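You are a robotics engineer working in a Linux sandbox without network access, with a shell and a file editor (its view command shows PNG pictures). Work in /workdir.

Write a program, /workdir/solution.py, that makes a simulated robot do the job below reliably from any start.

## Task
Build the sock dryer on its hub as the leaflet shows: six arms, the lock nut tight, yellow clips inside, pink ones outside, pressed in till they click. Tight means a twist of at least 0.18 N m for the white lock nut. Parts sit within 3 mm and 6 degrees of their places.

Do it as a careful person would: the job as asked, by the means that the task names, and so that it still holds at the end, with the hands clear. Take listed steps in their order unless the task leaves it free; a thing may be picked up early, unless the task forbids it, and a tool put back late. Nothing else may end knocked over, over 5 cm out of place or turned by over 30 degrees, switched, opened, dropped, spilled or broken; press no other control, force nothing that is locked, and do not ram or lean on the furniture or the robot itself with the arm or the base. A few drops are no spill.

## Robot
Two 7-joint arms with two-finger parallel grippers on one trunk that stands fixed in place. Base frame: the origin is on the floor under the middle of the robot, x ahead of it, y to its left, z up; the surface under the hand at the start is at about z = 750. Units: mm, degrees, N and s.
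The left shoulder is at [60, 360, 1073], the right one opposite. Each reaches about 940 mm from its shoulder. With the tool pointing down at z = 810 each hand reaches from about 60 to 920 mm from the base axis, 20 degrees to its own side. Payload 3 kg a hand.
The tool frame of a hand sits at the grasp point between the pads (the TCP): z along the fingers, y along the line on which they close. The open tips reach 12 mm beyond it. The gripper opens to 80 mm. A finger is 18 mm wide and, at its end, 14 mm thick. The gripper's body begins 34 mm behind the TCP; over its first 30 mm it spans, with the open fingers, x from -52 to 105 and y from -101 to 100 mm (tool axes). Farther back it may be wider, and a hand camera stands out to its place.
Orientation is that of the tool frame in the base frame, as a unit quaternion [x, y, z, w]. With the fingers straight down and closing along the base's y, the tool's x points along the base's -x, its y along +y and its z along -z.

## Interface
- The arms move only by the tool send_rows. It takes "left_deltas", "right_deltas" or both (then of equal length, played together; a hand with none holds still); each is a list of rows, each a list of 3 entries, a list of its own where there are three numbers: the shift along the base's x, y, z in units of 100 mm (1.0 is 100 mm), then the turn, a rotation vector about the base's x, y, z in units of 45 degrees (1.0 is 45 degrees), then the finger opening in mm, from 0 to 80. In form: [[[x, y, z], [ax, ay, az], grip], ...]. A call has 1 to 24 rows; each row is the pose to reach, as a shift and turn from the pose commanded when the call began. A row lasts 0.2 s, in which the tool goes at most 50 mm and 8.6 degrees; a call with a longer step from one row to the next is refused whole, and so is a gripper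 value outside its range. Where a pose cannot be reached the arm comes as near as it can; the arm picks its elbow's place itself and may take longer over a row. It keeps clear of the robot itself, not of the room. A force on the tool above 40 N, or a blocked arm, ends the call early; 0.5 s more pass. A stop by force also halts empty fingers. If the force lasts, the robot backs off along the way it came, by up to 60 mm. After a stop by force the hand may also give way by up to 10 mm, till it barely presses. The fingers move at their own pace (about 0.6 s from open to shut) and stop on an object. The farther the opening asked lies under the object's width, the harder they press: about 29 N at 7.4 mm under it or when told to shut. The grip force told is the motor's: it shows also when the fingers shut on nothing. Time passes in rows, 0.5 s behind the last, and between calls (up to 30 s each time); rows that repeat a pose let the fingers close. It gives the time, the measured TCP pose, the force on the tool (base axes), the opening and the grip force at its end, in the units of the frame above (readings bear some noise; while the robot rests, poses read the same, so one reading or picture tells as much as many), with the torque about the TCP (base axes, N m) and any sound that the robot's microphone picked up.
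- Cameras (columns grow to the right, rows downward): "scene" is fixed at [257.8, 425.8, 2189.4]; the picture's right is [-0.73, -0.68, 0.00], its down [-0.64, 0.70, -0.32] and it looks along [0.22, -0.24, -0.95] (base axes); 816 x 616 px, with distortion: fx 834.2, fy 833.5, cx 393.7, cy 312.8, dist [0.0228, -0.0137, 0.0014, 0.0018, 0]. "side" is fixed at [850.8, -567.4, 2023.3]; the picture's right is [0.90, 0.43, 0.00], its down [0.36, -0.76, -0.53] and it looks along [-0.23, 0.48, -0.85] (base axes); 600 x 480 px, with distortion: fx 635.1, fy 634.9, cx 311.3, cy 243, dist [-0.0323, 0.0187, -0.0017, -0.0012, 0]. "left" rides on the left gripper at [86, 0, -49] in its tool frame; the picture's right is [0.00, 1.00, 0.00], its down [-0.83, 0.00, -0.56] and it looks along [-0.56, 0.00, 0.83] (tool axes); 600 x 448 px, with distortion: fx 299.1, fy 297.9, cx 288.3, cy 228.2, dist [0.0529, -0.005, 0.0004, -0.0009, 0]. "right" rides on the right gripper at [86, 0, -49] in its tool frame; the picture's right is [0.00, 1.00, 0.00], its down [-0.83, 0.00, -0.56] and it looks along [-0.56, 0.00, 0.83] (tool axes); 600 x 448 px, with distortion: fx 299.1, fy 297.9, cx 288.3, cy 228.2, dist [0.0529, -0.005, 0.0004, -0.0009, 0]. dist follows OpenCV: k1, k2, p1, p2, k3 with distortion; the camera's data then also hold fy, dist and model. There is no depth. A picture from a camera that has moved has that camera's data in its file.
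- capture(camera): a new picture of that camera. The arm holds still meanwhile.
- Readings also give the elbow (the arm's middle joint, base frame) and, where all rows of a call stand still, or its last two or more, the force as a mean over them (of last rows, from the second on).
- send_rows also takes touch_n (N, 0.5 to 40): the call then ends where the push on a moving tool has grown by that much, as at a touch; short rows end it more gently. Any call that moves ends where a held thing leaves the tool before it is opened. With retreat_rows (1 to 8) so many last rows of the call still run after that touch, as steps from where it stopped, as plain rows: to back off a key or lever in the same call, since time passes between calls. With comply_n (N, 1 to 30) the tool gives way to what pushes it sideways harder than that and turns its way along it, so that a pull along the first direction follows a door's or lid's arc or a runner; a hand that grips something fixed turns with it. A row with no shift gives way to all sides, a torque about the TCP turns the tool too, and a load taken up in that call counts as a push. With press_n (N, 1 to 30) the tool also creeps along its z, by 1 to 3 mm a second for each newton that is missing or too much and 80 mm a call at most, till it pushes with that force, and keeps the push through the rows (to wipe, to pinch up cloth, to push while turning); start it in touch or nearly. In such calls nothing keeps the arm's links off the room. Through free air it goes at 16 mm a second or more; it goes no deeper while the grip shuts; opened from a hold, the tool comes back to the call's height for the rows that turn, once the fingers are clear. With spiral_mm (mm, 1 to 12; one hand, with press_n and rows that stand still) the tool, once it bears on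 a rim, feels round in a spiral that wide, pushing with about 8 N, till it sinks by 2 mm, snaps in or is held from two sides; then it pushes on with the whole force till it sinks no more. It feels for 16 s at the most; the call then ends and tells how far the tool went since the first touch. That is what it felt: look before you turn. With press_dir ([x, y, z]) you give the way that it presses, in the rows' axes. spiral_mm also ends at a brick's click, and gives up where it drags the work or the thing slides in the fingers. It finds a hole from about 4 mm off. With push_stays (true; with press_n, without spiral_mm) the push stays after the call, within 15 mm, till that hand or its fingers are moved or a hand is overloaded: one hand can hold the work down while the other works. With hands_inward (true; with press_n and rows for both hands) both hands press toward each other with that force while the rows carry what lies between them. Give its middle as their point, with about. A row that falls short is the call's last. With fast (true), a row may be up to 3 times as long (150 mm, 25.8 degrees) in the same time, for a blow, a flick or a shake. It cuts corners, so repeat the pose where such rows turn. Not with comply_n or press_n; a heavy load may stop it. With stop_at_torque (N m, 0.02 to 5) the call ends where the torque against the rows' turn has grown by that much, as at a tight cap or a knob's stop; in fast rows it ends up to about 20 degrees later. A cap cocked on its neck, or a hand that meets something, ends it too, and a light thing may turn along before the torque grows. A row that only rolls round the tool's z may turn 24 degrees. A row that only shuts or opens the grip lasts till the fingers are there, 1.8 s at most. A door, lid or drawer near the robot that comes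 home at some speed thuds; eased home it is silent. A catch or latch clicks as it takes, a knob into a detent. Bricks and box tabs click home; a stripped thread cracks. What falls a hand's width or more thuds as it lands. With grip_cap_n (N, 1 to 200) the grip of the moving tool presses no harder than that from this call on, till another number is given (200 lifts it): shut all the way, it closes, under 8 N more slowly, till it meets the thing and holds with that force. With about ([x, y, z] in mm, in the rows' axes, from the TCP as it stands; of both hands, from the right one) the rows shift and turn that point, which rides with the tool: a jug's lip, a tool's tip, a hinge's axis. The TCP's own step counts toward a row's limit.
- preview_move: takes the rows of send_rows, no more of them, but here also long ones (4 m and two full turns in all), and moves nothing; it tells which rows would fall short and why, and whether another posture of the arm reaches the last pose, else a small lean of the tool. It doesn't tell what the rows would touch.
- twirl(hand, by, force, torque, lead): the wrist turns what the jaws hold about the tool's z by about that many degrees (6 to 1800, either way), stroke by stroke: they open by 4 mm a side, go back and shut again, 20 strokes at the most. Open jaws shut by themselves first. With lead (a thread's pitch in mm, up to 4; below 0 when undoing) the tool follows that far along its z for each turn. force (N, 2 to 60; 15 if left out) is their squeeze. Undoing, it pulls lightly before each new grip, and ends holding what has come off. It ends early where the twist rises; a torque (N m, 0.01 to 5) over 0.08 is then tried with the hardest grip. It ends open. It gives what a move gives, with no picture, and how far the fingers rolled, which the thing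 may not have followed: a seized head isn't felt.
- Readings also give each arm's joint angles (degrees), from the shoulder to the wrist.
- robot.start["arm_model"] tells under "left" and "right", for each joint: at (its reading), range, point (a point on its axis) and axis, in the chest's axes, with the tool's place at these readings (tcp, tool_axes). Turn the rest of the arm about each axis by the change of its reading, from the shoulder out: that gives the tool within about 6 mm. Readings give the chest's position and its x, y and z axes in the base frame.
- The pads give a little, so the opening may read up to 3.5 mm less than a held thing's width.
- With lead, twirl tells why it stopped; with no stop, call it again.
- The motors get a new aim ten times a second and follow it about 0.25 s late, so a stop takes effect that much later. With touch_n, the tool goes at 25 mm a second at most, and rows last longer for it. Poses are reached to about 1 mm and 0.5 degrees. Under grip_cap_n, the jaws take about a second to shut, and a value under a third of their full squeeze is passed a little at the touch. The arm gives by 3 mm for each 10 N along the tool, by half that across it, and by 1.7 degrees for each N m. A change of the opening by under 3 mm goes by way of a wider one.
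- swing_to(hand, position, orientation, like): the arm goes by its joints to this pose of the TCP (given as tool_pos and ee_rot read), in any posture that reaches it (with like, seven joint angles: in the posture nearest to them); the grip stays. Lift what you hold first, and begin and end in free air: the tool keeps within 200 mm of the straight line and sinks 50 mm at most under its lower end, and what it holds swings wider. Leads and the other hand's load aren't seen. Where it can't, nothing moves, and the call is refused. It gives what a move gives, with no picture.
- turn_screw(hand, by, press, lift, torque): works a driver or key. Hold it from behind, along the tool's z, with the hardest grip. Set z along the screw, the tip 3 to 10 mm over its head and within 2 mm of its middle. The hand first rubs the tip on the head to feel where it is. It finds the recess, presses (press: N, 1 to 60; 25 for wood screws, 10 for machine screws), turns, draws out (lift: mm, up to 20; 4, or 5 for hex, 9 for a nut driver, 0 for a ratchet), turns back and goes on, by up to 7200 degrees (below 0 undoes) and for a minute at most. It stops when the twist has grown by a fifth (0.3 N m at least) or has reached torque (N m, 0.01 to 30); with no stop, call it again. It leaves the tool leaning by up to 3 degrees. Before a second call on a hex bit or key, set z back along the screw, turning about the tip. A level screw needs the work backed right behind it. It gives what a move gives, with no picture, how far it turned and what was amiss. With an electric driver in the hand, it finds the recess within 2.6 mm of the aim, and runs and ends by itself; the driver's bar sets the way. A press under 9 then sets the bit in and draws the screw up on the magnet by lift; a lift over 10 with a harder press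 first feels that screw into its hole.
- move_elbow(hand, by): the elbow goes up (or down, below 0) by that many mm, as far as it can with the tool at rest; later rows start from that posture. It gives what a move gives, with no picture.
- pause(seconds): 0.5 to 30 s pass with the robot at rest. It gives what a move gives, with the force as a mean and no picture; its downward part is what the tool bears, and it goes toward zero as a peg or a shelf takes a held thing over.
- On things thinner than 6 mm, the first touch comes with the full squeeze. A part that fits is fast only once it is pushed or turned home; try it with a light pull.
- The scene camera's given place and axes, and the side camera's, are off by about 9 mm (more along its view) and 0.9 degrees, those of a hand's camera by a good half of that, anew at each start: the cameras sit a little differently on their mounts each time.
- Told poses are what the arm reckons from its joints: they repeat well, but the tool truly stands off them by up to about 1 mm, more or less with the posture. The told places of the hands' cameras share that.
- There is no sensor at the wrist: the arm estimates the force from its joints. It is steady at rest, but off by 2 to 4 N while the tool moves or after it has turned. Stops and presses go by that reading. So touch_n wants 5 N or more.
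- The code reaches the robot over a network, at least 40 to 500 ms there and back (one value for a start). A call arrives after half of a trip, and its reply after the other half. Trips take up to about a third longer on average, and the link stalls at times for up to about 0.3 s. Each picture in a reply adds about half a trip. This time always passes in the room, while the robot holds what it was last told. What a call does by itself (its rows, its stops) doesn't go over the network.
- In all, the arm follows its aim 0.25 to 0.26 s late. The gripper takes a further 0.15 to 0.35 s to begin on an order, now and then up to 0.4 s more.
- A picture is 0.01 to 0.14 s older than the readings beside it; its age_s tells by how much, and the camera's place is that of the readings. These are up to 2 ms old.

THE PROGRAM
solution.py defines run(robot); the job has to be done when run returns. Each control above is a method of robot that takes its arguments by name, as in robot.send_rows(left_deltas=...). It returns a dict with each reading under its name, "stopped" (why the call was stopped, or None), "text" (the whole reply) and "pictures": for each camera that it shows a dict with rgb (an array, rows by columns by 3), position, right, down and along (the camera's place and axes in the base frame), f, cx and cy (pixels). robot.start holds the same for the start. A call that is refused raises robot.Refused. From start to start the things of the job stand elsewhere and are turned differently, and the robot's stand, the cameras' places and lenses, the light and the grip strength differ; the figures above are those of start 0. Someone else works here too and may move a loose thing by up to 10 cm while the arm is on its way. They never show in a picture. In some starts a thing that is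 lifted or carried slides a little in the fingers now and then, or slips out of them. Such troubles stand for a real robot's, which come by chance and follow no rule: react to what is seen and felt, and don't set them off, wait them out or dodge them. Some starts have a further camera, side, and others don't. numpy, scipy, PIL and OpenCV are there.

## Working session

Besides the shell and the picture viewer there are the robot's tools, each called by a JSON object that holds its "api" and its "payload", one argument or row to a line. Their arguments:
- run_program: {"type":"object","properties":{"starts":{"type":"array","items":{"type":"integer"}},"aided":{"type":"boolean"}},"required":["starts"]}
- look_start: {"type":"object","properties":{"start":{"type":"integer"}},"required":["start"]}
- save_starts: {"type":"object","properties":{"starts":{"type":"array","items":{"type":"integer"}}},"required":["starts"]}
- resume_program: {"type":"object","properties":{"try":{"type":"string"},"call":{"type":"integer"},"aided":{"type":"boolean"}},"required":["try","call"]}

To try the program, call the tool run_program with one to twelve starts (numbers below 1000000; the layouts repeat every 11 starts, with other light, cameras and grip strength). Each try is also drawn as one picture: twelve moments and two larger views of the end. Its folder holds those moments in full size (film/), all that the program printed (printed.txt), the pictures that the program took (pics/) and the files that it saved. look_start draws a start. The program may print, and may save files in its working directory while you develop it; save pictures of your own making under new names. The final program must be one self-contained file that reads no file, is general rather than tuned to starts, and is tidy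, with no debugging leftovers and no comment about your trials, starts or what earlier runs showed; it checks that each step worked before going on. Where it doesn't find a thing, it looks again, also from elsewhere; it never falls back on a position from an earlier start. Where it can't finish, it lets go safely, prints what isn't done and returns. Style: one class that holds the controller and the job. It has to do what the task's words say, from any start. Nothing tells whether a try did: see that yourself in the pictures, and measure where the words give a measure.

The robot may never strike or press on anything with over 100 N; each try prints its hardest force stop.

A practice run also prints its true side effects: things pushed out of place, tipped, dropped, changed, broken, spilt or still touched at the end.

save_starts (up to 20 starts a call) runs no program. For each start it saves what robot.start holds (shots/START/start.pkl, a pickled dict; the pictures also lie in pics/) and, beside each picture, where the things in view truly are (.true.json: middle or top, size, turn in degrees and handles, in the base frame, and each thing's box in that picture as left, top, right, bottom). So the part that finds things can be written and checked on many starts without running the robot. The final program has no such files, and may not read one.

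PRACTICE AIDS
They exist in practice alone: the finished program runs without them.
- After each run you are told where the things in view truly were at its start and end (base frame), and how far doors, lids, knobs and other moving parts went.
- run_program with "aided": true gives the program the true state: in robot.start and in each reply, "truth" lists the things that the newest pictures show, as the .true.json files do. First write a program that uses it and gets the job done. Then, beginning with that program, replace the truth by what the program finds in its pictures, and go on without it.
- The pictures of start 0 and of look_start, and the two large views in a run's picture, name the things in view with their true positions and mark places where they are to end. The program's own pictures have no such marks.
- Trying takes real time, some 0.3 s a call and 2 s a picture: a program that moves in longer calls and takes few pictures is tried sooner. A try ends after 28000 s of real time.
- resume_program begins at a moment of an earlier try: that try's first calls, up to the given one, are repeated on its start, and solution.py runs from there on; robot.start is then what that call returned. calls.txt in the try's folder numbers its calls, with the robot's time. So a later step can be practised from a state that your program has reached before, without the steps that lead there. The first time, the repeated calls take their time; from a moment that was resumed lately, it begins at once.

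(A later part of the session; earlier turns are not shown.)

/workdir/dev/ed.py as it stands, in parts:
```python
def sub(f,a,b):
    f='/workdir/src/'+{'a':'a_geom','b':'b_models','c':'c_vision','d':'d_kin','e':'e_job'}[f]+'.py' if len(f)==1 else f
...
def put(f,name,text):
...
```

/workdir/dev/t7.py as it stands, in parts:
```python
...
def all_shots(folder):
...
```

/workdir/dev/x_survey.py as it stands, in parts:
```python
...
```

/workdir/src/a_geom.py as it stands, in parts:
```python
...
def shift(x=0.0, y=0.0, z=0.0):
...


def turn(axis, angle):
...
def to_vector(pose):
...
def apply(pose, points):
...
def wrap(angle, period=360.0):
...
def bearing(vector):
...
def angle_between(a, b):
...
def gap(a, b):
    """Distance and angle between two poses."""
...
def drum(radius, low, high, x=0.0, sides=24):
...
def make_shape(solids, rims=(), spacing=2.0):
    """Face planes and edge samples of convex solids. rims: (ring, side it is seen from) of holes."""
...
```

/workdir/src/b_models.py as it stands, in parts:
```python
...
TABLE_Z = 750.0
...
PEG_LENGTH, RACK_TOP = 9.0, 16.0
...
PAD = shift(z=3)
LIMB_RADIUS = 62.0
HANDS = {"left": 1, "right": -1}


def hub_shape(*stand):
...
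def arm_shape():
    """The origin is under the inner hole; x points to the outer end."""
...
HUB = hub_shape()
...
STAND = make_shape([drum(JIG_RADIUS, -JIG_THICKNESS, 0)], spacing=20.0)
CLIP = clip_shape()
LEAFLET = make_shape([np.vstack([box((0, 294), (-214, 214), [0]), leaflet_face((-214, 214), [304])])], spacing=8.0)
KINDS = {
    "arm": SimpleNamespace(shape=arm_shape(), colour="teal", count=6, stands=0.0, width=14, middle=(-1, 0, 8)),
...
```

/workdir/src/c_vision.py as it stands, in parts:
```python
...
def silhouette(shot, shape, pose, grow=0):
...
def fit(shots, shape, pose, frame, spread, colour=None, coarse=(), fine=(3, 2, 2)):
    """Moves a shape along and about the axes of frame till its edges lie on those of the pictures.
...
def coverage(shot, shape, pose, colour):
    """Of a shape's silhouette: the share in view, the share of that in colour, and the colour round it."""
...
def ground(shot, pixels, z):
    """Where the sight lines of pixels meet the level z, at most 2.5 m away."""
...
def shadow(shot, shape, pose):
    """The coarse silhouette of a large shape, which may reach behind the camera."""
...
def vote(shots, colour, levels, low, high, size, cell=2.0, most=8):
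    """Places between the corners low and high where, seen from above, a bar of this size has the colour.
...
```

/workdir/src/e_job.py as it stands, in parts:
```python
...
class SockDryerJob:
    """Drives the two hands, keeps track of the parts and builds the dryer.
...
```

```bash
cd /workdir && cat >> src/c_vision.py <<'EOF'


def refit(shot, kind, guesses, spread, frame=None, coarse=(8, 5, 3)):
    """The best fit of a part from several first guesses: its pose, and a score from 0 to 1."""
    best = guesses[0], 0.0
    for guess in guesses:
        about = shift(*apply(guess, kind.middle)) if frame is None else frame
        pose, agreement = fit([shot], kind.shape, guess, about, spread, kind.colour, coarse, (2, 2))
        score = agreement * coverage(shot, kind.shape, pose, kind.colour)[1]
        if score > best[1]:
            best = pose, score
    return best


def guess_poses(shot, kind, floor, unexplained):
    """For each place where the unexplained colour suggests a part on this floor, the poses to try."""
    _, labels, stats, _ = cv2.connectedComponentsWithStats(unexplained)
    for label in 1 + np.flatnonzero((stats[1:, 4] > 60) & (stats[1:, 4] < 60000)):
        pixels = np.argwhere(labels == label)[::5, ::-1]
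        points = ground(shot, pixels, floor + kind.stands + kind.middle[2])
        distance = np.median(np.linalg.norm(points - shot.pose[:3, 3], axis=1))
        if distance > SIGHT or stats[label, 4] * (distance / shot.focal[0]) ** 2 < 0.4 * np.prod(kind.size):
            continue
        levels = floor + kind.stands + kind.middle[2] * np.array([0.3, 0.8, 1.3, 1.8])
        low, high = np.percentile(points, [1, 99], axis=0)
        if max(high - low) < 400:
            for _, place in vote([shot], kind.colour, levels, low, high, kind.size, most=2 * kind.count):
                yield [shift(*place[:2, 3], floor + kind.stands) @ turn("z", bearing(place[:, 0]) + yaw)
                       for yaw in kind.yaws]
EOF
python3 - <<'EOF'
exec(open('dev/ed.py').read())
s=open('src/b_models.py').read()
s=s[:s.index('KINDS = {')]+'''NUT = make_shape([drum(29, 0, 3.2, sides=48), drum(17.9, 3.2, 20.2, sides=36)])
CLIP_TRAITS = dict(shape=CLIP, count=6, stands=RACK_TOP, width=12, middle=(0, 0, 27), size=(12, 12), yaws=(0, 60, 120))
KINDS = {
    "arm": SimpleNamespace(name="arm", shape=arm_shape(), colour="teal", count=6, stands=0.0, width=14,
                           middle=(-1, 0, 8), size=(126, 15), yaws=(0, 180)),
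    "nut": SimpleNamespace(name="lock nut", shape=NUT, colour="white", count=1, stands=0.0, width=36,
                           middle=(0, 0, 8), size=(50, 50), yaws=(0,)),
    "yellow": SimpleNamespace(name="yellow clip", colour="yellow", **CLIP_TRAITS),
    "pink": SimpleNamespace(name="pink clip", colour="pink", **CLIP_TRAITS),
}
'''
open('src/b_models.py','w').write(s)
sub('b','LIMB_RADIUS = 62.0\n','LIMB_RADIUS = 62.0\nSIGHT = 520.0\nFLAT = (8, 8, 0.01, 0.01, 0.01, 25)\n')
open('src/e_job.py','a').write('''
    # ------------------------------------------------------------ finding the parts

    def loose(self, kind=None):
        return [part for part in self.parts if part.seat is None and part.hold is None and kind in (None, part.kind)]

    def missing(self, kind):
        return kind.count - sum(part.kind is kind for part in self.parts)

    def cover(self, shot, point, but=None):
        """Marks in a picture what may hide a thing at this point."""
        if not hasattr(shot, "stand"):
            shot.stand, shot.leaflet = shadow(shot, STAND, self.jig), shadow(shot, LEAFLET, self.leaflet)
            shot.hub = silhouette(shot, HUB, self.jig, 2)
        eye = shot.pose[:3, 3]
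        shot.hidden = shot.fingers | shot.hub
        if point[2] < self.jig[2, 3]:
            shot.hidden = shot.hidden | shot.stand
        for part in self.parts:
            middle = apply(part.pose, part.kind.middle)
            nearer = np.linalg.norm(middle - eye) < np.linalg.norm(point - eye) - 8 and middle[2] > point[2] - 10
            if part is not but and angle_between(middle - eye, point - eye) < 45 and (nearer or middle[2] > point[2] + 10):
                shot.hidden = shot.hidden | silhouette(shot, part.kind.shape, part.pose, 2)

    def notice(self, shot):
        """Brings the list of loose parts in line with a picture."""
        eye = shot.pose[:3, 3]
        for part in sorted(self.loose(), key=lambda part: np.linalg.norm(part.pose[:3, 3] - eye)):
            kind, middle = part.kind, apply(part.pose, part.kind.middle)
            distance = np.linalg.norm(middle - eye)
            if distance > SIGHT or angle_between(middle - eye, shot.pose[:3, 2]) > 50:
                continue
            self.cover(shot, middle, part)
            in_view, coloured, _ = coverage(shot, kind.shape, part.pose, kind.colour)
            if in_view < 0.6 or (distance > 1.15 * part.seen_from and coloured > 0.75):
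                continue
            pose, score = refit(shot, kind, [part.pose @ turn("z", yaw) for yaw in kind.yaws], FLAT)
            self.log("   again", kind.name, to_vector(pose)[[0, 1, 5]], "score", score, "view", in_view, "d", round(distance), "moved", np.array(gap(pose, part.pose)))  #DEV
            if score > 0.5:
                part.pose, part.seen_from = pose, distance
            elif distance < 1.15 * part.seen_from or coloured < 0.4:
                self.parts = [other for other in self.parts if other is not part]
        for kind in KINDS.values():
            if self.missing(kind):
                self.discover(shot, kind)

    def discover(self, shot, kind):
        """Adds the parts of a kind that the picture shows and that are not yet known."""
        unexplained = (shot.masks[kind.colour] > 0).astype(np.uint8)
        for part in self.parts:
            unexplained &= 1 - silhouette(shot, part.kind.shape, part.pose, 3)
        finds = []
        for floor in (TABLE_Z,):
            self.cover(shot, np.r_[self.jig[:2, 3], floor])
            shot.hidden = hidden = shot.fingers | shot.leaflet | shot.hub | (shot.stand if floor == TABLE_Z else 0)
            for guesses in list(guess_poses(shot, kind, floor, unexplained & (1 - hidden))):
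                self.cover(shot, apply(guesses[0], kind.middle))
                finds.append(refit(shot, kind, guesses, FLAT))
        for pose, score in sorted(finds, key=lambda find: -find[1]):
            middle, area = apply(pose, kind.middle), silhouette(shot, kind.shape, pose)
            self.cover(shot, middle)
            in_view = coverage(shot, kind.shape, pose, kind.colour)[0]
            apart = all(np.linalg.norm(apply(part.pose, part.kind.middle) - middle) > 14 for part in self.parts)
            new = cv2.mean(unexplained, area)[0]
            good = score > 0.58 and in_view > 0.65 and apart and new > 0.4 and self.missing(kind)
            self.log("   found" if good else "   -    ", kind.name, to_vector(pose)[[0, 1, 5]], "score", score, "view", in_view, "new", new, "d", round(np.linalg.norm(middle - shot.pose[:3, 3])))  #DEV
            if good:
                self.parts.append(SimpleNamespace(kind=kind, pose=pose, seat=None, hold=None,
                                                  seen_from=np.linalg.norm(middle - shot.pose[:3, 3])))
                unexplained &= 1 - area
''')
EOF
cat > dev/t8.py <<'EOF'
__name__='x'; exec(open('dev/t7.py').read())
for k in (0,7,8):
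    job,S,T=all_shots(f'runs/007_start{k}')
    for s in S:
        job.parts=[]; L=[]
        SockDryerJob.log=lambda self,*a: L.append(a)
        t=time.time(); job.notice(s); t=time.time()-t
        out=[]
        for a in L:
            p=a[2]; c=min(T,key=lambda t:np.hypot(*(p[:2]-t['centre'][:2]))); d=np.hypot(*(p[:2]-c['centre'][:2]))
            e='%.1f/%d'%(d,wrap(p[2]-c['yaw'],360 if a[1]=='arm' else 180)) if d<30 else '(%d,%d)'%tuple(p[:2])
            if a[4]>.4: out.append('%s%s %.2f v%.1f n%.1f %s'%('+' if 'found' in a[0] else '-',a[1][0],a[4],a[6],a[8],e))
        print(k,s.n,'%.1fs'%t,len(L),' | '.join(out))
EOF
python3 dev/t8.py
```

```text
0 3 3.3s 61 +a 0.88 v0.7 n1.0 1.0/0 | -a 0.83 v0.5 n0.9 0.7/0 | +a 0.82 v1.0 n1.0 0.6/0 | -a 0.79 v0.4 n0.4 (778,279) | -a 0.79 v0.4 n0.4 (778,280) | -a 0.63 v0.6 n0.6 (852,352) | -a 0.48 v0.0 n0.0 20.4/-179 | -a 0.47 v0.5 n0.8 12.5/-13 | -a 0.47 v0.5 n0.5 22.6/0 | +l 0.71 v1.0 n0.9 (863,-96) | -y 0.46 v0.1 n0.6 6.7/-22 | -p 0.84 v0.1 n0.4 0.3/-9 | -p 0.84 v0.1 n0.4 0.3/-5 | -p 0.84 v0.1 n0.4 0.3/-5 | -p 0.84 v0.4 n0.6 14.2/-9 | -p 0.84 v0.1 n0.4 0.3/-5 | +p 0.83 v0.7 n0.6 0.7/-8 | -p 0.82 v0.7 n0.0 0.7/-8 | -p 0.82 v0.7 n0.0 0.7/-8 | -p 0.82 v0.7 n0.0 0.7/-8 | -p 0.76 v0.2 n0.0 22.0/-5 | +p 0.70 v1.0 n0.9 0.2/-1 | -p 0.70 v1.0 n0.0 0.2/0 | -p 0.70 v1.0 n0.0 0.2/0 | +p 0.70 v1.0 n0.9 (774,-110) | -p 0.70 v1.0 n0.0 (774,-110) | -p 0.70 v1.0 n0.0 0.1/-1 | -p 0.69 v1.0 n0.0 (774,-110) | -p 0.69 v1.0 n0.0 (774,-110) | -p 0.69 v1.0 n0.0 (774,-110) | -p 0.69 v1.0 n0.0 (774,-110) | +p 0.67 v1.0 n0.9 0.6/-1 | -p 0.67 v1.0 n0.0 0.6/-1 | -p 0.67 v1.0 n0.0 0.6/-1 | -p 0.67 v1.0 n0.0 0.6/-1 | -p 0.67 v1.0 n0.0 0.6/-1 | -p 0.67 v1.0 n0.0 0.6/-1 | -p 0.63 v1.0 n0.0 0.2/-5 | +p 0.63 v1.0 n0.9 (769,-155) | -p 0.63 v1.0 n0.0 (769,-155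) | -p 0.63 v1.0 n0.0 (769,-155) | -p 0.63 v1.0 n0.0 (769,-155) | -p 0.63 v1.0 n0.0 (769,-155) | -p 0.60 v0.9 n0.0 7.3/-9 | -p 0.50 v0.1 n0.0 11.8/-9
0 6 2.7s 48 +y 0.65 v1.0 n0.9 1.6/-2 | -y 0.65 v1.0 n0.0 1.6/-2 | +y 0.65 v1.0 n0.9 0.9/0 | +y 0.63 v1.0 n0.7 1.7/0 | -y 0.62 v1.0 n0.0 1.7/0 | +y 0.61 v1.0 n0.7 0.9/0 | -y 0.59 v1.0 n0.0 1.0/0 | -y 0.59 v0.0 n0.1 9.2/53 | -y 0.57 v0.1 n0.2 12.5/81 | -y 0.57 v0.1 n0.3 13.3/-16 | -y 0.57 v0.8 n0.9 11.8/65 | -y 0.57 v0.8 n0.9 11.8/65 | -y 0.55 v0.6 n0.1 7.0/7 | -y 0.54 v0.1 n0.2 7.4/-78 | -y 0.54 v0.6 n0.7 1.0/-10 | -y 0.53 v0.8 n0.9 (526,-292) | -y 0.53 v0.0 n0.3 14.6/-16 | -y 0.52 v0.9 n0.0 3.9/3 | -y 0.51 v0.8 n0.8 4.7/66 | -y 0.50 v0.1 n0.0 10.7/31 | -y 0.47 v1.0 n0.0 5.0/44 | -p 0.79 v0.4 n0.7 1.1/0 | +p 0.73 v0.7 n0.8 1.2/0 | -p 0.73 v0.7 n0.0 1.2/0 | -p 0.56 v1.0 n0.8 (769,-155) | -p 0.56 v1.0 n0.8 (769,-155) | -p 0.56 v1.0 n0.8 (769,-155) | -p 0.55 v0.4 n0.6 0.5/0 | -p 0.55 v0.4 n0.6 0.5/0 | -p 0.53 v0.1 n0.1 2.8/0 | -p 0.53 v0.4 n0.5 0.6/1 | -p 0.45 v0.0 n0.1 10.1/6 | -p 0.45 v1.0 n0.8 (774,-111) | -p 0.43 v0.2 n0.0 17.6/-29 | -p 0.42 v1.0 n0.8 (770,-120) | -p 0.41 v1.0 n0.9 (772,-113) | -p 0.41 v0.6 n0.7 6.3/17 | -p 0.41 v0.5 n0.5 7.0/-4
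0 8 0.0s 0 
0 10 2.0s 39 +a 0.88 v0.7 n1.0 0.8/0 | -a 0.53 v0.2 n0.4 18.2/-1 | -p 0.87 v0.6 n0.8 1.2/0 | -p 0.87 v0.6 n0.8 1.2/0 | +p 0.73 v0.9 n0.9 (774,-110) | -p 0.72 v0.9 n0.0 (774,-110) | -p 0.60 v0.4 n0.7 9.1/3 | -p 0.60 v0.4 n0.7 10.8/3 | -p 0.59 v0.4 n0.7 10.7/3 | -p 0.53 v0.6 n0.8 0.2/5 | -p 0.51 v0.6 n0.8 0.2/6 | -p 0.50 v0.7 n0.1 (768,-104) | -p 0.49 v0.8 n0.9 (791,-181) | -p 0.49 v0.8 n0.1 (771,-107) | -p 0.48 v1.0 n1.0 (756,-139) | -p 0.48 v0.6 n0.8 0.3/7 | -p 0.48 v0.9 n0.9 (769,-155) | -p 0.48 v0.9 n0.9 (769,-155) | -p 0.46 v0.3 n0.0 28.3/-78 | -p 0.46 v0.9 n0.9 (778,-166) | -p 0.44 v0.9 n1.0 19.7/-12 | -p 0.44 v0.7 n0.1 (765,-102) | -p 0.43 v1.0 n1.0 (757,-140) | -p 0.43 v0.4 n0.0 28.6/-77 | -p 0.41 v0.8 n0.9 (798,-185) | -p 0.41 v1.0 n1.0 (760,-143)
0 12 1.2s 22 -a 0.91 v0.6 n0.7 0.6/0 | +l 0.78 v1.0 n0.9 (862,-95) | -p 0.76 v0.2 n0.5 1.3/-1 | -p 0.76 v0.2 n0.5 1.3/-1 | -p 0.69 v0.1 n0.3 29.0/44 | +p 0.62 v0.7 n0.9 (774,-110) | -p 0.61 v0.7 n0.0 (774,-110) | -p 0.60 v0.1 n0.4 28.7/-7 | -p 0.58 v0.2 n0.1 24.5/44 | -p 0.58 v0.5 n0.7 5.3/-43 | -p 0.56 v0.3 n0.1 25.6/43 | -p 0.55 v0.5 n0.7 4.2/-43 | -p 0.51 v0.6 n0.6 17.9/-16 | -p 0.51 v0.3 n0.1 26.2/-16 | -p 0.49 v0.3 n0.1 (754,-85) | -p 0.49 v0.3 n0.1 (752,-84) | -p 0.42 v0.7 n0.6 24.9/-11
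0 14 1.5s 28 +y 0.88 v1.0 n1.0 0.3/1 | -y 0.88 v1.0 n0.0 0.6/1 | -y 0.88 v1.0 n0.0 0.5/1 | -y 0.71 v0.6 n0.8 2.3/0 | -y 0.68 v0.6 n0.8 0.8/-1 | -y 0.68 v0.6 n0.8 0.7/-1 | +y 0.65 v0.7 n0.7 1.4/-2 | -y 0.65 v0.7 n0.0 0.6/-2 | -y 0.65 v0.7 n0.0 0.6/-2 | -y 0.65 v0.7 n0.0 1.3/-2 | -y 0.64 v0.7 n0.0 0.6/-2 | -y 0.63 v0.7 n0.0 2.5/-2 | +y 0.61 v0.7 n0.6 4.7/-37 | -y 0.56 v0.7 n0.2 1.1/-3 | -y 0.53 v0.5 n0.4 0.3/-6 | -y 0.53 v0.5 n0.4 1.2/-3 | -y 0.44 v0.8 n0.6 21.9/0
0 16 5.2s 77 +y 0.81 v1.0 n0.9 0.8/0 | -y 0.81 v1.0 n0.0 0.8/0 | -y 0.81 v1.0 n0.0 0.8/0 | -y 0.81 v1.0 n0.0 0.8/0 | +y 0.78 v1.0 n1.0 0.9/0 | -y 0.78 v1.0 n0.0 0.9/0 | -y 0.78 v1.0 n0.0 0.9/0 | -y 0.78 v1.0 n0.0 0.9/0 | -y 0.78 v1.0 n0.0 0.9/0 | -y 0.78 v1.0 n0.0 0.9/0 | +y 0.77 v1.0 n0.9 0.4/0 | -y 0.77 v1.0 n0.0 0.4/0 | -y 0.77 v1.0 n0.0 0.4/0 | -y 0.77 v1.0 n0.0 0.4/0 | +y 0.74 v1.0 n0.9 0.3/0 | -y 0.74 v1.0 n0.0 0.3/0 | -y 0.74 v1.0 n0.0 0.3/0 | -y 0.74 v1.0 n0.0 0.3/0 | -y 0.73 v1.0 n0.0 0.3/0 | -y 0.73 v1.0 n0.0 0.3/0 | -y 0.73 v1.0 n0.0 0.3/0 | +y 0.73 v1.0 n1.0 0.6/-4 | -y 0.73 v1.0 n0.0 0.6/-4 | -y 0.73 v1.0 n0.0 0.6/-4 | -y 0.73 v1.0 n0.0 0.6/-4 | +y 0.70 v1.0 n0.9 0.6/0 | -y 0.70 v1.0 n0.0 0.6/0 | -y 0.70 v1.0 n0.0 0.6/0 | -y 0.70 v1.0 n0.0 0.6/0 | -y 0.60 v1.0 n0.0 0.8/9 | -y 0.45 v1.0 n0.0 7.3/-8 | -y 0.43 v1.0 n0.0 12.6/-16 | -y 0.40 v1.0 n0.0 11.0/-3 | +p 0.85 v1.0 n1.0 1.1/4 | -p 0.84 v1.0 n0.0 1.1/3 | -p 0.84 v1.0 n0.0 1.1/3 | -p 0.84 v1.0 n0.0 1.1/4 | +p 0.71 v1.0 n0.9 2.0/-15 | -p 0.71 v1.0 n0.0 2.0/-15 | +p 0.68 v0.7 n0.5 (808,-113) | -p 0.68 v0.7 n0.0 (807,-113) | -p 0.67 v0.2 n0.0 (772,-110) | +p 0.67 v1.0 n0.9 1.1/4 | -p 0.67 v0.2 n0.0 (772,-110) | -p 0.66 v1.0 n0.0 0.7/4 | -p 0.66 v1.0 n0.0 0.7/4 | -p 0.65 v1.0 n0.1 0.1/1 | -p 0.65 v0.2 n0.0 (771,-110) | +p 0.64 v0.9 n0.7 0.4/8 | -p 0.63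 v0.0 n0.0 24.1/6 | -p 0.59 v0.3 n0.0 (779,-110) | -p 0.59 v0.0 n0.0 16.5/5 | -p 0.57 v0.4 n0.7 (768,-155) | -p 0.55 v0.1 n0.0 26.2/7 | -p 0.46 v0.3 n0.0 15.1/3 | -p 0.43 v0.2 n0.0 17.4/11 | -p 0.43 v0.2 n0.4 27.1/10
0 18 1.6s 24 +l 0.80 v1.0 n0.9 (863,-96) | +p 0.80 v1.0 n0.9 (774,-110) | -p 0.80 v1.0 n0.0 (774,-110) | -p 0.79 v1.0 n0.0 (774,-110) | +p 0.79 v1.0 n0.9 (769,-155) | -p 0.78 v1.0 n0.0 (769,-155) | +p 0.77 v1.0 n1.0 0.3/-1 | -p 0.77 v1.0 n0.0 0.3/-1 | -p 0.77 v1.0 n0.0 0.3/-1 | +p 0.76 v1.0 n1.0 0.9/2 | -p 0.76 v1.0 n0.0 1.0/2 | -p 0.76 v1.0 n0.0 1.0/2 | -p 0.75 v1.0 n0.0 1.0/2 | +p 0.70 v1.0 n0.9 0.6/0 | +p 0.70 v1.0 n0.9 0.5/0 | -p 0.70 v1.0 n0.0 0.6/0 | -p 0.69 v1.0 n0.0 0.5/0 | -p 0.50 v1.0 n0.0 (766,-110)
0 22 1.7s 24 +a 0.85 v0.8 n0.8 0.6/0 | -a 0.83 v0.4 n0.7 0.6/0 | -a 0.83 v0.4 n0.7 0.6/0 | -a 0.80 v0.5 n0.4 (778,280) | -a 0.78 v0.4 n0.4 (777,280) | -a 0.76 v0.5 n0.9 1.5/-1 | -a 0.76 v0.5 n0.9 1.5/-1 | -a 0.68 v0.4 n0.9 29.0/-32 | +a 0.66 v0.9 n0.8 0.5/0 | -a 0.59 v0.8 n0.0 0.2/1 | -a 0.59 v0.8 n0.0 2.3/-179 | -a 0.50 v0.4 n0.9 22.2/179 | -p 0.51 v0.2 n0.8 3.1/-62
0 24 0.8s 12 +l 0.80 v0.7 n0.7 (862,-94) | -p 0.82 v0.1 n0.2 2.4/-1 | -p 0.75 v0.2 n0.5 (774,-108) | -p 0.73 v0.2 n0.5 (774,-108) | -p 0.57 v0.1 n0.4 19.6/-2 | -p 0.56 v0.6 n0.6 (720,-204) | -p 0.55 v0.5 n0.6 (721,-183) | -p 0.55 v0.3 n0.6 16.0/74 | -p 0.49 v0.6 n0.7 (770,-162) | -p 0.48 v0.8 n0.5 (771,-234) | -p 0.44 v0.8 n0.5 (772,-219) | -p 0.41 v0.8 n0.7 (773,-184)
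0 26 0.6s 9 -a 0.93 v0.4 n0.7 0.3/0 | -a 0.59 v0.4 n0.4 (774,275) | -l 0.91 v0.6 n0.5 (863,-95) | -p 0.73 v0.1 n0.3 1.0/-3 | -p 0.52 v0.1 n0.3 1.2/18
0 28 2.2s 35 -a 0.68 v0.3 n0.5 0.5/179 | -a 0.68 v0.4 n0.3 (778,281) | -a 0.67 v0.4 n0.3 (779,279) | -a 0.42 v0.2 n0.9 (847,341) | +l 0.65 v1.0 n0.9 (862,-95) | -p 0.78 v0.4 n0.5 1.4/-6 | -p 0.78 v0.4 n0.5 1.4/-6 | +p 0.71 v1.0 n0.9 (774,-110) | -p 0.71 v1.0 n0.0 (774,-110) | -p 0.71 v1.0 n0.0 (774,-110) | -p 0.71 v0.2 n0.4 8.2/-8 | -p 0.70 v0.2 n0.4 8.3/-8 | -p 0.70 v0.2 n0.4 8.2/-8 | -p 0.59 v0.6 n0.8 1.9/-6 | -p 0.49 v0.5 n0.6 3.2/73 | -p 0.48 v0.6 n0.8 2.6/22 | -p 0.44 v0.1 n0.2 6.5/73 | -p 0.43 v0.2 n0.3 29.9/80
0 30 0.5s 8 +a 0.90 v1.0 n1.0 1.4/0 | +a 0.87 v0.9 n0.9 1.6/0 | -a 0.56 v0.9 n0.0 9.0/0
0 32 1.3s 21 +a 0.90 v1.0 n1.0 0.6/0 | -a 0.90 v1.0 n0.0 0.6/0 | -a 0.90 v1.0 n0.0 0.6/0 | +a 0.87 v1.0 n1.0 0.6/0 | -a 0.86 v1.0 n0.0 0.7/0 | +a 0.80 v1.0 n1.0 0.5/0 | -a 0.79 v1.0 n0.0 0.5/0 | -a 0.79 v1.0 n0.0 0.5/0 | +a 0.72 v1.0 n1.0 0.3/0 | -a 0.72 v1.0 n0.0 0.3/0
0 34 1.2s 20 +a 0.90 v1.0 n1.0 0.5/0 | -a 0.90 v1.0 n0.0 0.5/0 | -a 0.90 v1.0 n0.0 0.5/0 | +a 0.89 v0.8 n1.0 0.9/0 | -a 0.89 v0.8 n0.0 0.9/0 | +a 0.87 v1.0 n1.0 0.9/0 | -a 0.85 v0.6 n0.6 0.4/0 | -a 0.85 v0.6 n0.6 0.4/0 | -a 0.85 v0.6 n0.6 0.4/0 | -a 0.85 v0.6 n0.6 0.4/0 | -a 0.85 v0.6 n0.6 0.4/0 | -a 0.49 v1.0 n0.0 1.4/-2
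7 3 3.0s 49 -a 0.79 v0.6 n0.6 0.6/0 | +a 0.74 v1.0 n0.9 1.3/0 | +a 0.72 v1.0 n1.0 1.4/0 | -a 0.46 v0.3 n0.4 27.6/2 | +p 0.71 v1.0 n0.9 1.0/-2 | -p 0.71 v1.0 n0.0 1.0/-2 | -p 0.71 v1.0 n0.0 1.0/-1 | -p 0.71 v1.0 n0.0 1.0/-1 | -p 0.71 v1.0 n0.0 1.0/-1 | +p 0.69 v1.0 n0.9 1.4/-16 | -p 0.69 v1.0 n0.0 1.4/-16 | +p 0.69 v1.0 n0.9 1.8/-1 | -p 0.68 v1.0 n0.0 1.8/-1 | -p 0.68 v1.0 n0.0 1.7/-1 | -p 0.68 v1.0 n0.0 1.8/-1 | -p 0.68 v1.0 n0.0 1.8/-1 | -p 0.68 v1.0 n0.0 1.8/-1 | +p 0.66 v1.0 n0.9 (501,-214) | -p 0.66 v1.0 n0.0 (501,-214) | -p 0.66 v1.0 n0.0 (501,-214) | -p 0.66 v1.0 n0.0 (501,-214) | -p 0.65 v1.0 n0.0 (501,-214) | -p 0.65 v1.0 n0.1 0.8/0 | -p 0.65 v1.0 n0.1 0.8/0 | -p 0.52 v0.5 n0.8 1.2/0 | -p 0.51 v0.5 n0.8 1.4/9 | -p 0.48 v1.0 n0.0 12.5/-14 | -p 0.46 v0.4 n0.7 (495,-258) | -p 0.45 v0.4 n0.8 (496,-258) | -p 0.44 v0.5 n0.8 (496,-258) | -p 0.40 v0.5 n0.8 1.6/-47
7 5 0.6s 10 -a 0.42 v0.6 n0.6 22.9/-4 | -y 0.47 v0.8 n0.9 3.9/15 | -y 0.46 v0.8 n0.9 3.6/15
7 7 1.4s 26 +l 0.67 v1.0 n1.0 (674,-227) | -p 0.67 v0.6 n0.7 2.3/0 | -p 0.67 v0.6 n0.7 2.4/0 | -p 0.67 v0.6 n0.7 2.3/0 | +p 0.61 v1.0 n0.9 1.9/-2 | -p 0.53 v1.0 n0.9 2.9/-2 | -p 0.51 v1.0 n0.9 2.5/-2 | -p 0.51 v1.0 n0.9 2.7/-2 | -p 0.48 v1.0 n0.9 1.4/-3 | -p 0.48 v1.0 n0.9 1.8/-3 | -p 0.47 v0.6 n0.0 18.8/-43 | -p 0.46 v0.6 n0.0 19.3/-43 | -p 0.46 v1.0 n0.8 (496,-258) | -p 0.44 v0.4 n0.0 (496,-141) | -p 0.43 v1.0 n0.8 (496,-260) | -p 0.43 v1.0 n0.8 (496,-259)
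7 10 0.7s 12 -a 0.89 v0.3 n0.4 0.3/0 | -a 0.77 v0.1 n0.3 (272,147) | -a 0.65 v0.5 n0.8 0.1/1 | -a 0.51 v0.2 n0.9 15.5/2
7 12 0.4s 7 +a 0.82 v1.0 n1.0 1.1/0
7 14 1.6s 31 +a 0.85 v1.0 n1.0 2.7/0 | -a 0.41 v0.6 n1.0 (359,311) | +y 0.67 v1.0 n1.0 1.6/-4 | -y 0.67 v1.0 n0.0 1.6/-4 | -y 0.66 v1.0 n0.0 1.5/-4 | -y 0.66 v1.0 n0.0 1.5/-4 | +y 0.65 v1.0 n0.9 2.1/-1 | -y 0.64 v1.0 n0.0 2.0/-1 | +p 0.83 v0.9 n1.0 1.6/-2 | -p 0.82 v0.9 n0.0 1.8/-5 | +p 0.82 v0.9 n1.0 3.8/11 | -p 0.80 v0.9 n0.0 3.4/11 | -p 0.80 v0.9 n0.0 3.3/11 | -p 0.76 v0.9 n0.0 4.0/13 | -p 0.68 v0.0 n0.0 17.1/13 | -p 0.67 v0.0 n0.0 17.4/13 | -p 0.64 v0.0 n0.0 16.6/-1 | -p 0.57 v1.0 n0.0 20.8/-5 | -p 0.57 v1.0 n0.0 20.6/-5 | -p 0.57 v0.9 n0.9 1.2/-2 | -p 0.56 v0.9 n0.9 1.3/-2 | -p 0.54 v0.9 n0.0 19.9/13
7 16 3.1s 58 +y 0.72 v1.0 n1.0 0.5/-4 | -y 0.72 v1.0 n0.0 0.5/-4 | +y 0.66 v1.0 n0.9 0.9/-5 | -y 0.66 v1.0 n0.0 0.9/-5 | -y 0.66 v1.0 n0.0 0.9/-5 | -y 0.66 v1.0 n0.0 0.9/-6 | +y 0.63 v1.0 n0.9 0.3/-2 | -y 0.63 v1.0 n0.0 0.3/-2 | -y 0.63 v1.0 n0.0 0.3/-2 | +y 0.61 v1.0 n0.9 0.1/-3 | -y 0.61 v1.0 n0.0 0.1/-3 | -y 0.61 v1.0 n0.0 0.5/0 | -y 0.60 v1.0 n0.0 0.1/-3 | -y 0.60 v1.0 n0.0 0.1/-3 | -y 0.58 v1.0 n0.9 0.9/-2 | -y 0.57 v1.0 n0.9 0.9/-2 | -y 0.57 v1.0 n0.9 0.9/-2 | -y 0.56 v1.0 n0.9 2.2/-13 | -y 0.55 v1.0 n0.9 1.4/-8 | -y 0.55 v1.0 n0.9 1.5/-8 | -y 0.52 v1.0 n0.9 0.3/1 | -y 0.43 v1.0 n0.9 2.3/44 | +p 0.92 v1.0 n1.0 1.4/-1 | -p 0.91 v1.0 n0.0 1.8/3 | -p 0.91 v1.0 n0.0 1.9/3 | -p 0.82 v1.0 n0.2 5.9/4 | -p 0.82 v1.0 n0.2 5.8/3 | +p 0.79 v0.8 n0.9 (501,-214) | -p 0.78 v0.8 n0.0 (501,-214) | +p 0.72 v1.0 n0.9 2.2/-24 | -p 0.71 v1.0 n0.0 2.2/-24 | -p 0.68 v1.0 n0.2 0.1/-2 | +p 0.66 v1.0 n0.9 1.0/0 | -p 0.66 v1.0 n0.0 0.9/0 | +p 0.66 v1.0 n0.9 1.4/3 | -p 0.66 v0.2 n0.0 22.0/5 | +p 0.62 v1.0 n0.9 (495,-259) | -p 0.48 v1.0 n0.0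 (511,-216) | -p 0.48 v1.0 n0.0 (512,-216) | -p 0.46 v1.0 n0.1 7.8/-6 | -p 0.46 v0.9 n0.0 (488,-257)
7 18 1.4s 28 +l 0.78 v1.0 n1.0 (674,-229) | +p 0.75 v1.0 n1.0 (501,-215) | -p 0.75 v1.0 n0.0 (501,-215) | -p 0.75 v1.0 n0.0 (501,-215) | +p 0.74 v1.0 n1.0 0.8/-5 | -p 0.74 v1.0 n0.0 0.8/-5 | -p 0.74 v1.0 n0.0 0.8/-5 | -p 0.73 v1.0 n0.0 0.8/-5 | -p 0.73 v1.0 n0.0 0.8/-5 | +p 0.72 v1.0 n1.0 0.4/-1 | -p 0.72 v1.0 n0.0 0.4/-1 | +p 0.72 v1.0 n1.0 0.8/4 | -p 0.72 v1.0 n0.0 0.4/-1 | -p 0.71 v1.0 n0.0 0.4/-1 | -p 0.71 v1.0 n0.0 0.8/4 | +p 0.62 v1.0 n0.9 (496,-260) | -p 0.61 v1.0 n0.0 (496,-260) | -p 0.58 v1.0 n1.0 0.7/5 | -p 0.57 v1.0 n1.0 0.7/5 | -p 0.55 v1.0 n0.0 (495,-259)
7 21 1.2s 27 -y 0.58 v0.7 n0.8 4.3/-1 | -y 0.57 v0.7 n0.8 4.3/-1 | -y 0.57 v0.7 n0.8 4.5/-1 | -y 0.56 v0.7 n0.8 4.6/0 | -y 0.55 v0.8 n0.8 6.3/7 | -y 0.52 v0.7 n0.9 12.7/38 | -y 0.51 v0.7 n0.9 11.8/38 | -y 0.44 v0.8 n0.8 10.4/43 | -y 0.44 v0.8 n0.8 10.2/43 | -y 0.43 v0.7 n0.9 12.7/32 | -p 0.62 v0.4 n0.5 1.8/0 | -p 0.53 v0.2 n0.3 14.3/48 | -p 0.45 v0.1 n0.2 (478,-130)
7 23 1.1s 18 -a 0.84 v0.6 n1.0 2.9/0 | -a 0.84 v0.6 n1.0 3.0/0 | -a 0.84 v0.6 n1.0 3.0/0 | -a 0.84 v0.6 n1.0 2.9/0 | +a 0.83 v1.0 n1.0 2.3/0 | -a 0.83 v1.0 n0.0 2.3/0 | -a 0.83 v1.0 n0.0 2.3/0 | -a 0.81 v0.3 n0.4 2.3/-178 | -a 0.41 v0.4 n0.3 (253,188)
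7 26 0.3s 4 -p 0.73 v0.1 n0.9 1.8/-2
7 28 0.2s 4 -p 0.43 v0.7 n0.8 1.2/20
7 31 1.0s 14 -a 0.92 v0.3 n1.0 0.9/0 | +a 0.80 v1.0 n0.9 1.1/1 | +a 0.63 v0.9 n0.7 0.4/0 | -a 0.57 v0.4 n0.9 4.3/178 | -a 0.51 v0.4 n0.9 4.4/178
7 33 1.9s 26 +a 0.88 v1.0 n1.0 1.2/0 | -a 0.88 v1.0 n0.0 1.2/0 | -a 0.86 v0.3 n0.6 1.7/0 | +a 0.84 v1.0 n1.0 1.8/0 | -a 0.84 v1.0 n0.0 1.8/0 | -a 0.84 v1.0 n0.0 1.8/0 | -a 0.84 v1.0 n0.0 1.8/0 | +a 0.77 v1.0 n0.9 0.3/1 | +a 0.73 v1.0 n0.9 1.1/0 | +a 0.64 v1.0 n0.8 0.5/0 | -a 0.64 v1.0 n0.0 0.5/0 | -a 0.57 v0.5 n0.6 1.5/178
7 35 1.5s 18 +a 0.94 v1.0 n1.0 0.8/0 | -a 0.94 v1.0 n0.0 0.8/0 | +a 0.92 v1.0 n1.0 0.5/0 | -a 0.92 v1.0 n0.0 0.5/0 | -a 0.92 v1.0 n0.0 0.5/0 | +a 0.91 v1.0 n1.0 2.9/0 | +a 0.76 v1.0 n0.9 1.3/0
8 3 4.7s 76 +a 0.93 v0.7 n0.9 2.0/0 | -a 0.93 v0.7 n0.0 2.0/0 | +a 0.89 v0.7 n1.0 0.4/0 | -a 0.89 v0.7 n0.0 0.4/0 | +a 0.88 v0.9 n1.0 1.9/0 | -a 0.88 v0.9 n0.0 1.9/0 | -a 0.87 v0.6 n1.0 1.2/0 | -a 0.87 v0.6 n1.0 1.2/0 | -a 0.83 v0.5 n0.0 (730,74) | -a 0.79 v0.0 n0.0 (806,259) | -a 0.59 v0.2 n0.0 (743,59) | -a 0.53 v0.0 n0.0 (810,267) | -a 0.53 v0.3 n0.0 (738,70) | -a 0.47 v0.6 n0.0 22.5/0 | +l 0.78 v0.8 n0.8 (579,-226) | +y 0.82 v1.0 n1.0 1.1/-2 | -y 0.82 v1.0 n0.0 1.1/-2 | -y 0.82 v1.0 n0.0 1.1/-2 | +y 0.72 v1.0 n1.0 2.4/0 | -y 0.72 v1.0 n0.0 2.4/0 | +y 0.71 v0.8 n0.9 1.4/-2 | -y 0.71 v0.8 n0.0 1.2/-3 | +y 0.67 v0.9 n0.9 1.8/0 | -y 0.67 v0.9 n0.0 1.8/0 | -y 0.57 v1.0 n0.1 2.5/-27 | -y 0.57 v1.0 n0.1 2.9/-25 | -y 0.54 v1.0 n0.0 2.2/16 | -y 0.53 v0.4 n0.9 7.3/36 | -y 0.52 v0.4 n0.9 7.0/34 | -y 0.52 v0.8 n0.0 3.4/45 | -y 0.52 v0.6 n0.9 2.8/21 | -y 0.51 v0.6 n0.9 2.7/21 | -y 0.51 v0.6 n0.9 2.9/22 | -y 0.50 v0.8 n0.0 3.8/47 | -y 0.50 v0.7 n0.8 2.8/22 | -y 0.48 v0.4 n0.9 4.9/24 | -y 0.45 v0.9 n0.0 3.5/-80 | +p 0.74 v0.9 n0.9 1.4/-2 | -p 0.73 v0.9 n0.0 1.3/-2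 | -p 0.73 v0.9 n0.0 1.4/-2 | +p 0.72 v0.7 n0.9 1.1/-4 | -p 0.72 v0.7 n0.0 1.1/-4 | -p 0.71 v0.7 n0.0 1.2/-4 | +p 0.67 v0.9 n0.9 (819,-341) | -p 0.67 v0.9 n0.0 (820,-341) | -p 0.64 v0.9 n0.0 (819,-340) | -p 0.64 v0.9 n0.0 (819,-340) | +p 0.60 v0.9 n0.9 1.3/-8 | -p 0.60 v0.9 n0.0 1.4/-6 | -p 0.53 v0.4 n0.0 13.9/-88 | -p 0.51 v0.8 n0.7 13.6/15 | -p 0.51 v0.9 n0.8 2.3/24 | -p 0.51 v0.8 n0.8 2.0/-3 | -p 0.50 v0.7 n0.7 (831,-391) | -p 0.50 v0.7 n0.7 (831,-390) | -p 0.50 v0.9 n0.5 (805,-424) | -p 0.49 v0.6 n0.0 3.3/79 | -p 0.48 v0.9 n0.8 6.5/17 | -p 0.48 v0.2 n0.0 (739,-283)
8 6 0.9s 20 -a 0.89 v0.4 n0.5 2.1/0 | -a 0.43 v0.3 n0.9 (647,181) | -y 0.63 v0.5 n0.9 11.4/29 | -y 0.59 v0.6 n0.9 12.8/60 | -y 0.50 v0.3 n0.8 1.7/28 | -y 0.46 v0.3 n0.7 4.2/41 | -y 0.44 v0.9 n0.9 0.5/-22 | -y 0.43 v0.9 n0.9 0.5/-24 | +p 0.70 v0.8 n0.9 0.8/0 | +p 0.62 v0.8 n0.8 1.1/-1 | -p 0.62 v0.8 n0.0 1.1/-1
8 8 2.3s 47 -y 0.76 v0.3 n0.5 1.3/-7 | -y 0.71 v0.5 n0.6 2.9/-8 | -y 0.70 v0.5 n0.6 1.0/-8 | -y 0.68 v0.5 n0.6 1.4/-7 | -y 0.65 v0.6 n0.7 5.8/13 | -y 0.65 v0.2 n0.5 11.5/-82 | -y 0.65 v0.5 n0.7 2.5/13 | -y 0.65 v0.6 n0.7 6.2/13 | -y 0.62 v0.6 n0.7 9.2/14 | -y 0.61 v0.2 n0.5 12.3/-80 | -y 0.60 v0.2 n0.4 24.6/-78 | +y 0.59 v0.7 n0.8 8.3/81 | -y 0.59 v0.7 n0.0 8.1/81 | -y 0.59 v0.6 n0.0 4.6/82 | -y 0.56 v0.7 n0.9 7.4/88 | -y 0.56 v0.3 n0.0 25.3/-8 | -y 0.56 v0.7 n0.9 0.4/-15 | -y 0.56 v0.7 n0.9 4.7/86 | -y 0.55 v0.8 n0.9 2.2/-12 | -y 0.55 v0.7 n0.9 1.0/-89 | -y 0.53 v0.7 n0.9 10.1/-88 | -y 0.44 v0.7 n0.7 28.1/18 | -p 0.63 v0.2 n0.5 5.5/87 | -p 0.63 v0.2 n0.5 10.2/19 | -p 0.61 v0.5 n0.7 2.3/20 | -p 0.61 v0.5 n0.7 3.0/20 | -p 0.60 v0.6 n0.8 7.1/21 | -p 0.60 v0.6 n0.7 7.1/21 | -p 0.59 v0.5 n0.7 4.5/21 | -p 0.58 v0.1 n0.3 21.8/28 | -p 0.53 v0.3 n0.5 (823,-349) | -p 0.52 v0.3 n0.6 (823,-351) | -p 0.52 v0.5 n0.7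 1.8/-44 | -p 0.50 v0.5 n0.7 (828,-381) | -p 0.50 v0.6 n0.8 14.8/-35 | -p 0.50 v0.5 n0.7 (828,-380) | -p 0.47 v0.6 n0.8 (829,-387) | -p 0.46 v0.2 n0.5 (821,-341) | -p 0.46 v0.5 n0.8 (829,-384) | -p 0.46 v0.6 n0.7 (829,-385) | -p 0.44 v1.0 n0.7 (791,-460) | -p 0.44 v1.0 n0.7 (791,-460)
8 10 0.2s 1 
8 12 0.5s 5 +p 0.81 v0.8 n0.9 1.2/0 | -p 0.54 v0.3 n0.0 23.4/45
8 14 1.2s 21 +a 0.93 v1.0 n1.0 1.5/0 | -a 0.93 v1.0 n0.0 1.5/0 | -a 0.93 v1.0 n0.0 1.5/0 | +a 0.92 v1.0 n1.0 1.7/0 | -a 0.92 v1.0 n0.0 1.7/0 | -a 0.92 v1.0 n0.0 1.7/0 | -a 0.92 v1.0 n0.0 1.7/0 | +a 0.90 v1.0 n1.0 1.8/0 | -a 0.90 v1.0 n0.0 1.8/0 | +a 0.87 v1.0 n1.0 1.5/0 | -a 0.86 v1.0 n0.0 1.6/0 | +l 0.74 v1.0 n0.9 (579,-226)
8 16 2.3s 33 +a 0.94 v1.0 n1.0 1.6/0 | -a 0.94 v1.0 n0.0 1.6/0 | -a 0.94 v1.0 n0.0 1.6/0 | +a 0.94 v1.0 n1.0 1.0/0 | -a 0.94 v1.0 n0.0 1.0/0 | -a 0.94 v1.0 n0.0 1.0/0 | +a 0.90 v1.0 n1.0 1.3/0 | -a 0.90 v1.0 n0.0 1.3/0 | +a 0.88 v1.0 n1.0 1.5/0 | -a 0.88 v1.0 n0.0 1.5/0 | +a 0.77 v1.0 n0.9 0.6/0 | -a 0.54 v0.1 n0.0 (730,75) | -a 0.47 v1.0 n0.0 6.5/0
8 18 1.0s 15 +a 0.95 v1.0 n1.0 0.7/0 | -a 0.95 v1.0 n0.0 0.7/0 | -a 0.95 v1.0 n0.0 0.7/0 | -a 0.94 v0.6 n1.0 2.0/0 | -a 0.93 v0.5 n1.0 1.2/0 | -a 0.93 v0.5 n1.0 1.2/0 | -a 0.48 v0.7 n0.6 (730,75)
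8 21 0.1s 2 
8 23 3.7s 61 -a 0.42 v0.2 n0.4 11.8/-176 | +y 0.77 v0.9 n0.9 2.0/-4 | -y 0.66 v0.9 n0.0 2.0/-10 | +y 0.66 v1.0 n0.9 2.0/0 | -y 0.65 v1.0 n0.0 2.0/0 | -y 0.65 v1.0 n0.0 2.0/0 | -y 0.65 v1.0 n0.0 2.0/0 | +y 0.64 v1.0 n0.9 2.4/4 | -y 0.64 v1.0 n0.0 2.5/4 | -y 0.64 v1.0 n0.0 2.4/4 | +y 0.64 v1.0 n0.9 2.7/13 | -y 0.63 v1.0 n0.0 2.7/7 | -y 0.62 v1.0 n0.0 2.7/6 | +y 0.62 v0.9 n0.9 2.9/8 | -y 0.61 v0.9 n0.0 2.9/6 | -y 0.60 v0.9 n0.0 2.9/6 | -y 0.60 v0.9 n0.0 2.0/-15 | -y 0.58 v0.4 n0.8 2.0/-22 | -y 0.58 v0.4 n0.8 2.1/-21 | -y 0.57 v0.9 n0.0 5.5/9 | -y 0.56 v0.9 n0.0 4.9/9 | -y 0.53 v1.0 n0.0 3.1/7 | -y 0.48 v0.0 n0.0 25.8/6 | -y 0.48 v0.0 n0.0 26.8/6 | -y 0.46 v0.0 n0.0 (584,-480) | -y 0.44 v1.0 n0.0 3.2/33 | +p 0.66 v0.8 n0.8 0.8/0 | -p 0.65 v0.5 n0.7 (817,-339) | -p 0.64 v0.4 n0.7 (817,-339) | +p 0.62 v1.0 n0.8 1.5/-1 | -p 0.61 v0.6 n0.6 1.0/-1 | -p 0.61 v1.0 n0.0 1.5/0 | -p 0.58 v1.0 n0.9 (828,-382) | -p 0.57 v0.7 n0.8 1.5/0 | -p 0.56 v0.7 n0.8 1.8/0 | -p 0.47 v0.8 n0.9 (784,-440) | -p 0.47 v0.8 n0.9 (784,-439) | -p 0.46 v0.8 n0.8 1.8/-39 | -p 0.45 v0.9 n0.9 (829,-396) | -p 0.45 v0.8 n0.9 (834,-426) | -p 0.44 v1.0 n0.9 (825,-371) | -p 0.44 v0.8 n0.9 25.6/50 | -p 0.44 v0.8 n0.9 25.5/50 | -p 0.43 v0.6 n0.0 7.7/-17 | -p 0.40 v0.1 n0.2 (768,-274)
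8 25 0.9s 19 -a 0.96 v0.2 n0.3 2.3/0 | -a 0.96 v0.2 n0.3 2.3/0 | -a 0.95 v0.2 n0.3 2.5/0 | -a 0.90 v0.3 n0.3 1.9/0 | -a 0.90 v0.3 n0.3 1.9/0 | +p 0.76 v0.9 n0.9 1.9/0 | +p 0.63 v0.7 n0.9 1.7/-9
8 27 0.6s 10 -a 0.89 v0.4 n0.6 0.9/0 | -l 0.82 v0.4 n0.3 (578,-224) | -p 0.77 v0.5 n0.7 0.6/-1 | -p 0.76 v0.5 n0.7 1.1/1 | -p 0.76 v0.5 n0.7 0.6/-1 | -p 0.71 v0.5 n0.7 5.8/-57 | -p 0.64 v0.1 n0.3 27.3/30 | -p 0.62 v0.2 n0.5 24.6/-59 | -p 0.54 v0.6 n0.9 19.6/-29
8 29 2.4s 35 +a 0.93 v0.7 n1.0 1.7/0 | -a 0.93 v0.7 n0.0 1.8/0 | -a 0.93 v0.7 n0.0 1.8/0 | +a 0.92 v1.0 n1.0 1.3/0 | -a 0.92 v1.0 n0.0 1.3/0 | -a 0.92 v1.0 n0.0 1.3/0 | -a 0.92 v0.7 n0.0 1.7/0 | +l 0.77 v1.0 n0.9 (576,-226) | +y 0.74 v1.0 n1.0 3.6/-12 | -y 0.73 v1.0 n0.0 3.7/-12 | -y 0.73 v1.0 n0.0 2.9/-15 | -y 0.73 v1.0 n0.0 3.1/-15 | +y 0.72 v1.0 n0.9 3.2/-6 | -y 0.72 v1.0 n0.0 3.1/-6 | -y 0.71 v1.0 n0.0 3.1/-6 | +y 0.63 v1.0 n0.9 2.7/0 | -y 0.62 v1.0 n0.0 2.7/0 | -y 0.61 v1.0 n0.0 3.3/0 | -y 0.60 v1.0 n0.0 3.4/0 | -y 0.58 v1.0 n0.0 2.1/8 | -y 0.55 v1.0 n0.0 5.8/71 | -y 0.55 v1.0 n0.1 7.0/9 | -y 0.51 v1.0 n0.9 2.3/9 | -y 0.51 v1.0 n0.9 4.1/4 | -y 0.51 v1.0 n0.9 4.1/4 | -y 0.50 v1.0 n0.8 5.8/11 | -y 0.47 v1.0 n0.4 12.7/82 | -y 0.47 v1.0 n0.4 12.8/83
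8 31 4.3s 75 +l 0.90 v1.0 n1.0 (578,-225) | +y 0.78 v1.0 n0.9 1.6/-2 | -y 0.78 v1.0 n0.0 1.6/-2 | -y 0.78 v1.0 n0.0 1.6/-2 | +y 0.76 v1.0 n1.0 1.2/0 | -y 0.76 v1.0 n0.0 1.2/0 | -y 0.76 v1.0 n0.0 1.2/0 | +y 0.75 v0.8 n0.9 2.2/0 | -y 0.75 v0.8 n0.0 2.2/-1 | +y 0.73 v1.0 n1.0 1.1/0 | -y 0.73 v1.0 n0.0 1.3/-2 | -y 0.73 v1.0 n0.0 1.1/0 | -y 0.73 v1.0 n0.0 1.1/0 | +y 0.73 v1.0 n0.9 1.4/0 | -y 0.73 v1.0 n0.0 1.4/0 | +y 0.70 v1.0 n0.9 2.1/0 | -y 0.70 v1.0 n0.0 2.1/0 | -y 0.69 v1.0 n0.0 1.6/0 | -y 0.63 v1.0 n0.0 0.5/0 | -y 0.60 v1.0 n0.0 0.7/1 | -y 0.57 v0.9 n0.0 1.5/-6 | -y 0.55 v1.0 n0.0 9.4/0 | -y 0.53 v1.0 n0.0 8.7/1 | -y 0.46 v1.0 n0.0 1.9/-9 | -y 0.42 v1.0 n0.0 7.7/30 | +p 0.74 v1.0 n0.9 1.4/-1 | -p 0.74 v1.0 n0.0 1.4/-1 | -p 0.74 v1.0 n0.0 1.4/-1 | +p 0.74 v1.0 n0.9 2.0/0 | -p 0.73 v1.0 n0.0 2.1/0 | +p 0.70 v0.8 n0.9 (815,-340) | -p 0.70 v0.8 n0.0 (815,-340) | -p 0.69 v0.8 n0.0 (815,-340) | -p 0.69 v0.8 n0.0 (815,-340) | +p 0.68 v1.0 n0.9 2.5/-3 | -p 0.68 v1.0 n0.0 2.5/-3 | -p 0.68 v1.0 n0.0 2.5/-3 | +p 0.64 v0.8 n0.8 (826,-383) | -p 0.64 v0.8 n0.0 (826,-383) | -p 0.63 v0.8 n0.0 (826,-383) | +p 0.62 v1.0 n0.9 2.7/-20 | -p 0.61 v1.0 n0.0 2.5/0 | -p 0.61 v1.0 n0.0 2.6/-3 | -p 0.59 v1.0 n0.0 2.8/-16 | -p 0.50 v0.1 n0.0 24.4/-25 | -p 0.47 v0.1 n0.0 11.9/-14 | -p 0.47 v0.1 n0.0 11.8/-13 | -p 0.45 v0.1 n0.0 16.2/-25 | -p 0.45 v0.8 n0.0 (826,-383) | -p 0.45 v0.8 n0.0 (827,-384) | -p 0.44 v0.6 n0.0 (801,-334) | -p 0.44 v0.2 n0.0 (799,-369) | -p 0.43 v0.6 n0.0 (801,-334) | -p 0.42 v0.2 n0.0 (790,-324)
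8 33 1.4s 23 +p 0.84 v1.0 n0.9 (818,-340) | -p 0.84 v1.0 n0.0 (818,-340) | -p 0.84 v1.0 n0.0 (818,-340) | +p 0.81 v1.0 n1.0 0.4/4 | +p 0.79 v1.0 n0.9 0.4/-2 | -p 0.78 v1.0 n0.0 0.4/-2 | -p 0.78 v1.0 n0.0 0.4/-2 | -p 0.78 v1.0 n0.0 0.4/-2 | +p 0.76 v1.0 n0.9 1.3/5 | -p 0.75 v1.0 n0.0 1.3/5 | -p 0.75 v1.0 n0.0 1.3/5 | +p 0.75 v1.0 n0.9 0.5/-2 | +p 0.75 v1.0 n0.9 (829,-384) | -p 0.74 v1.0 n0.0 (829,-384) | -p 0.74 v1.0 n0.0 0.5/-2 | -p 0.74 v1.0 n0.0 0.5/-2 | -p 0.73 v1.0 n0.0 (829,-384) | -p 0.73 v1.0 n0.0 0.2/3 | -p 0.42 v1.0 n0.0 3.8/16
```

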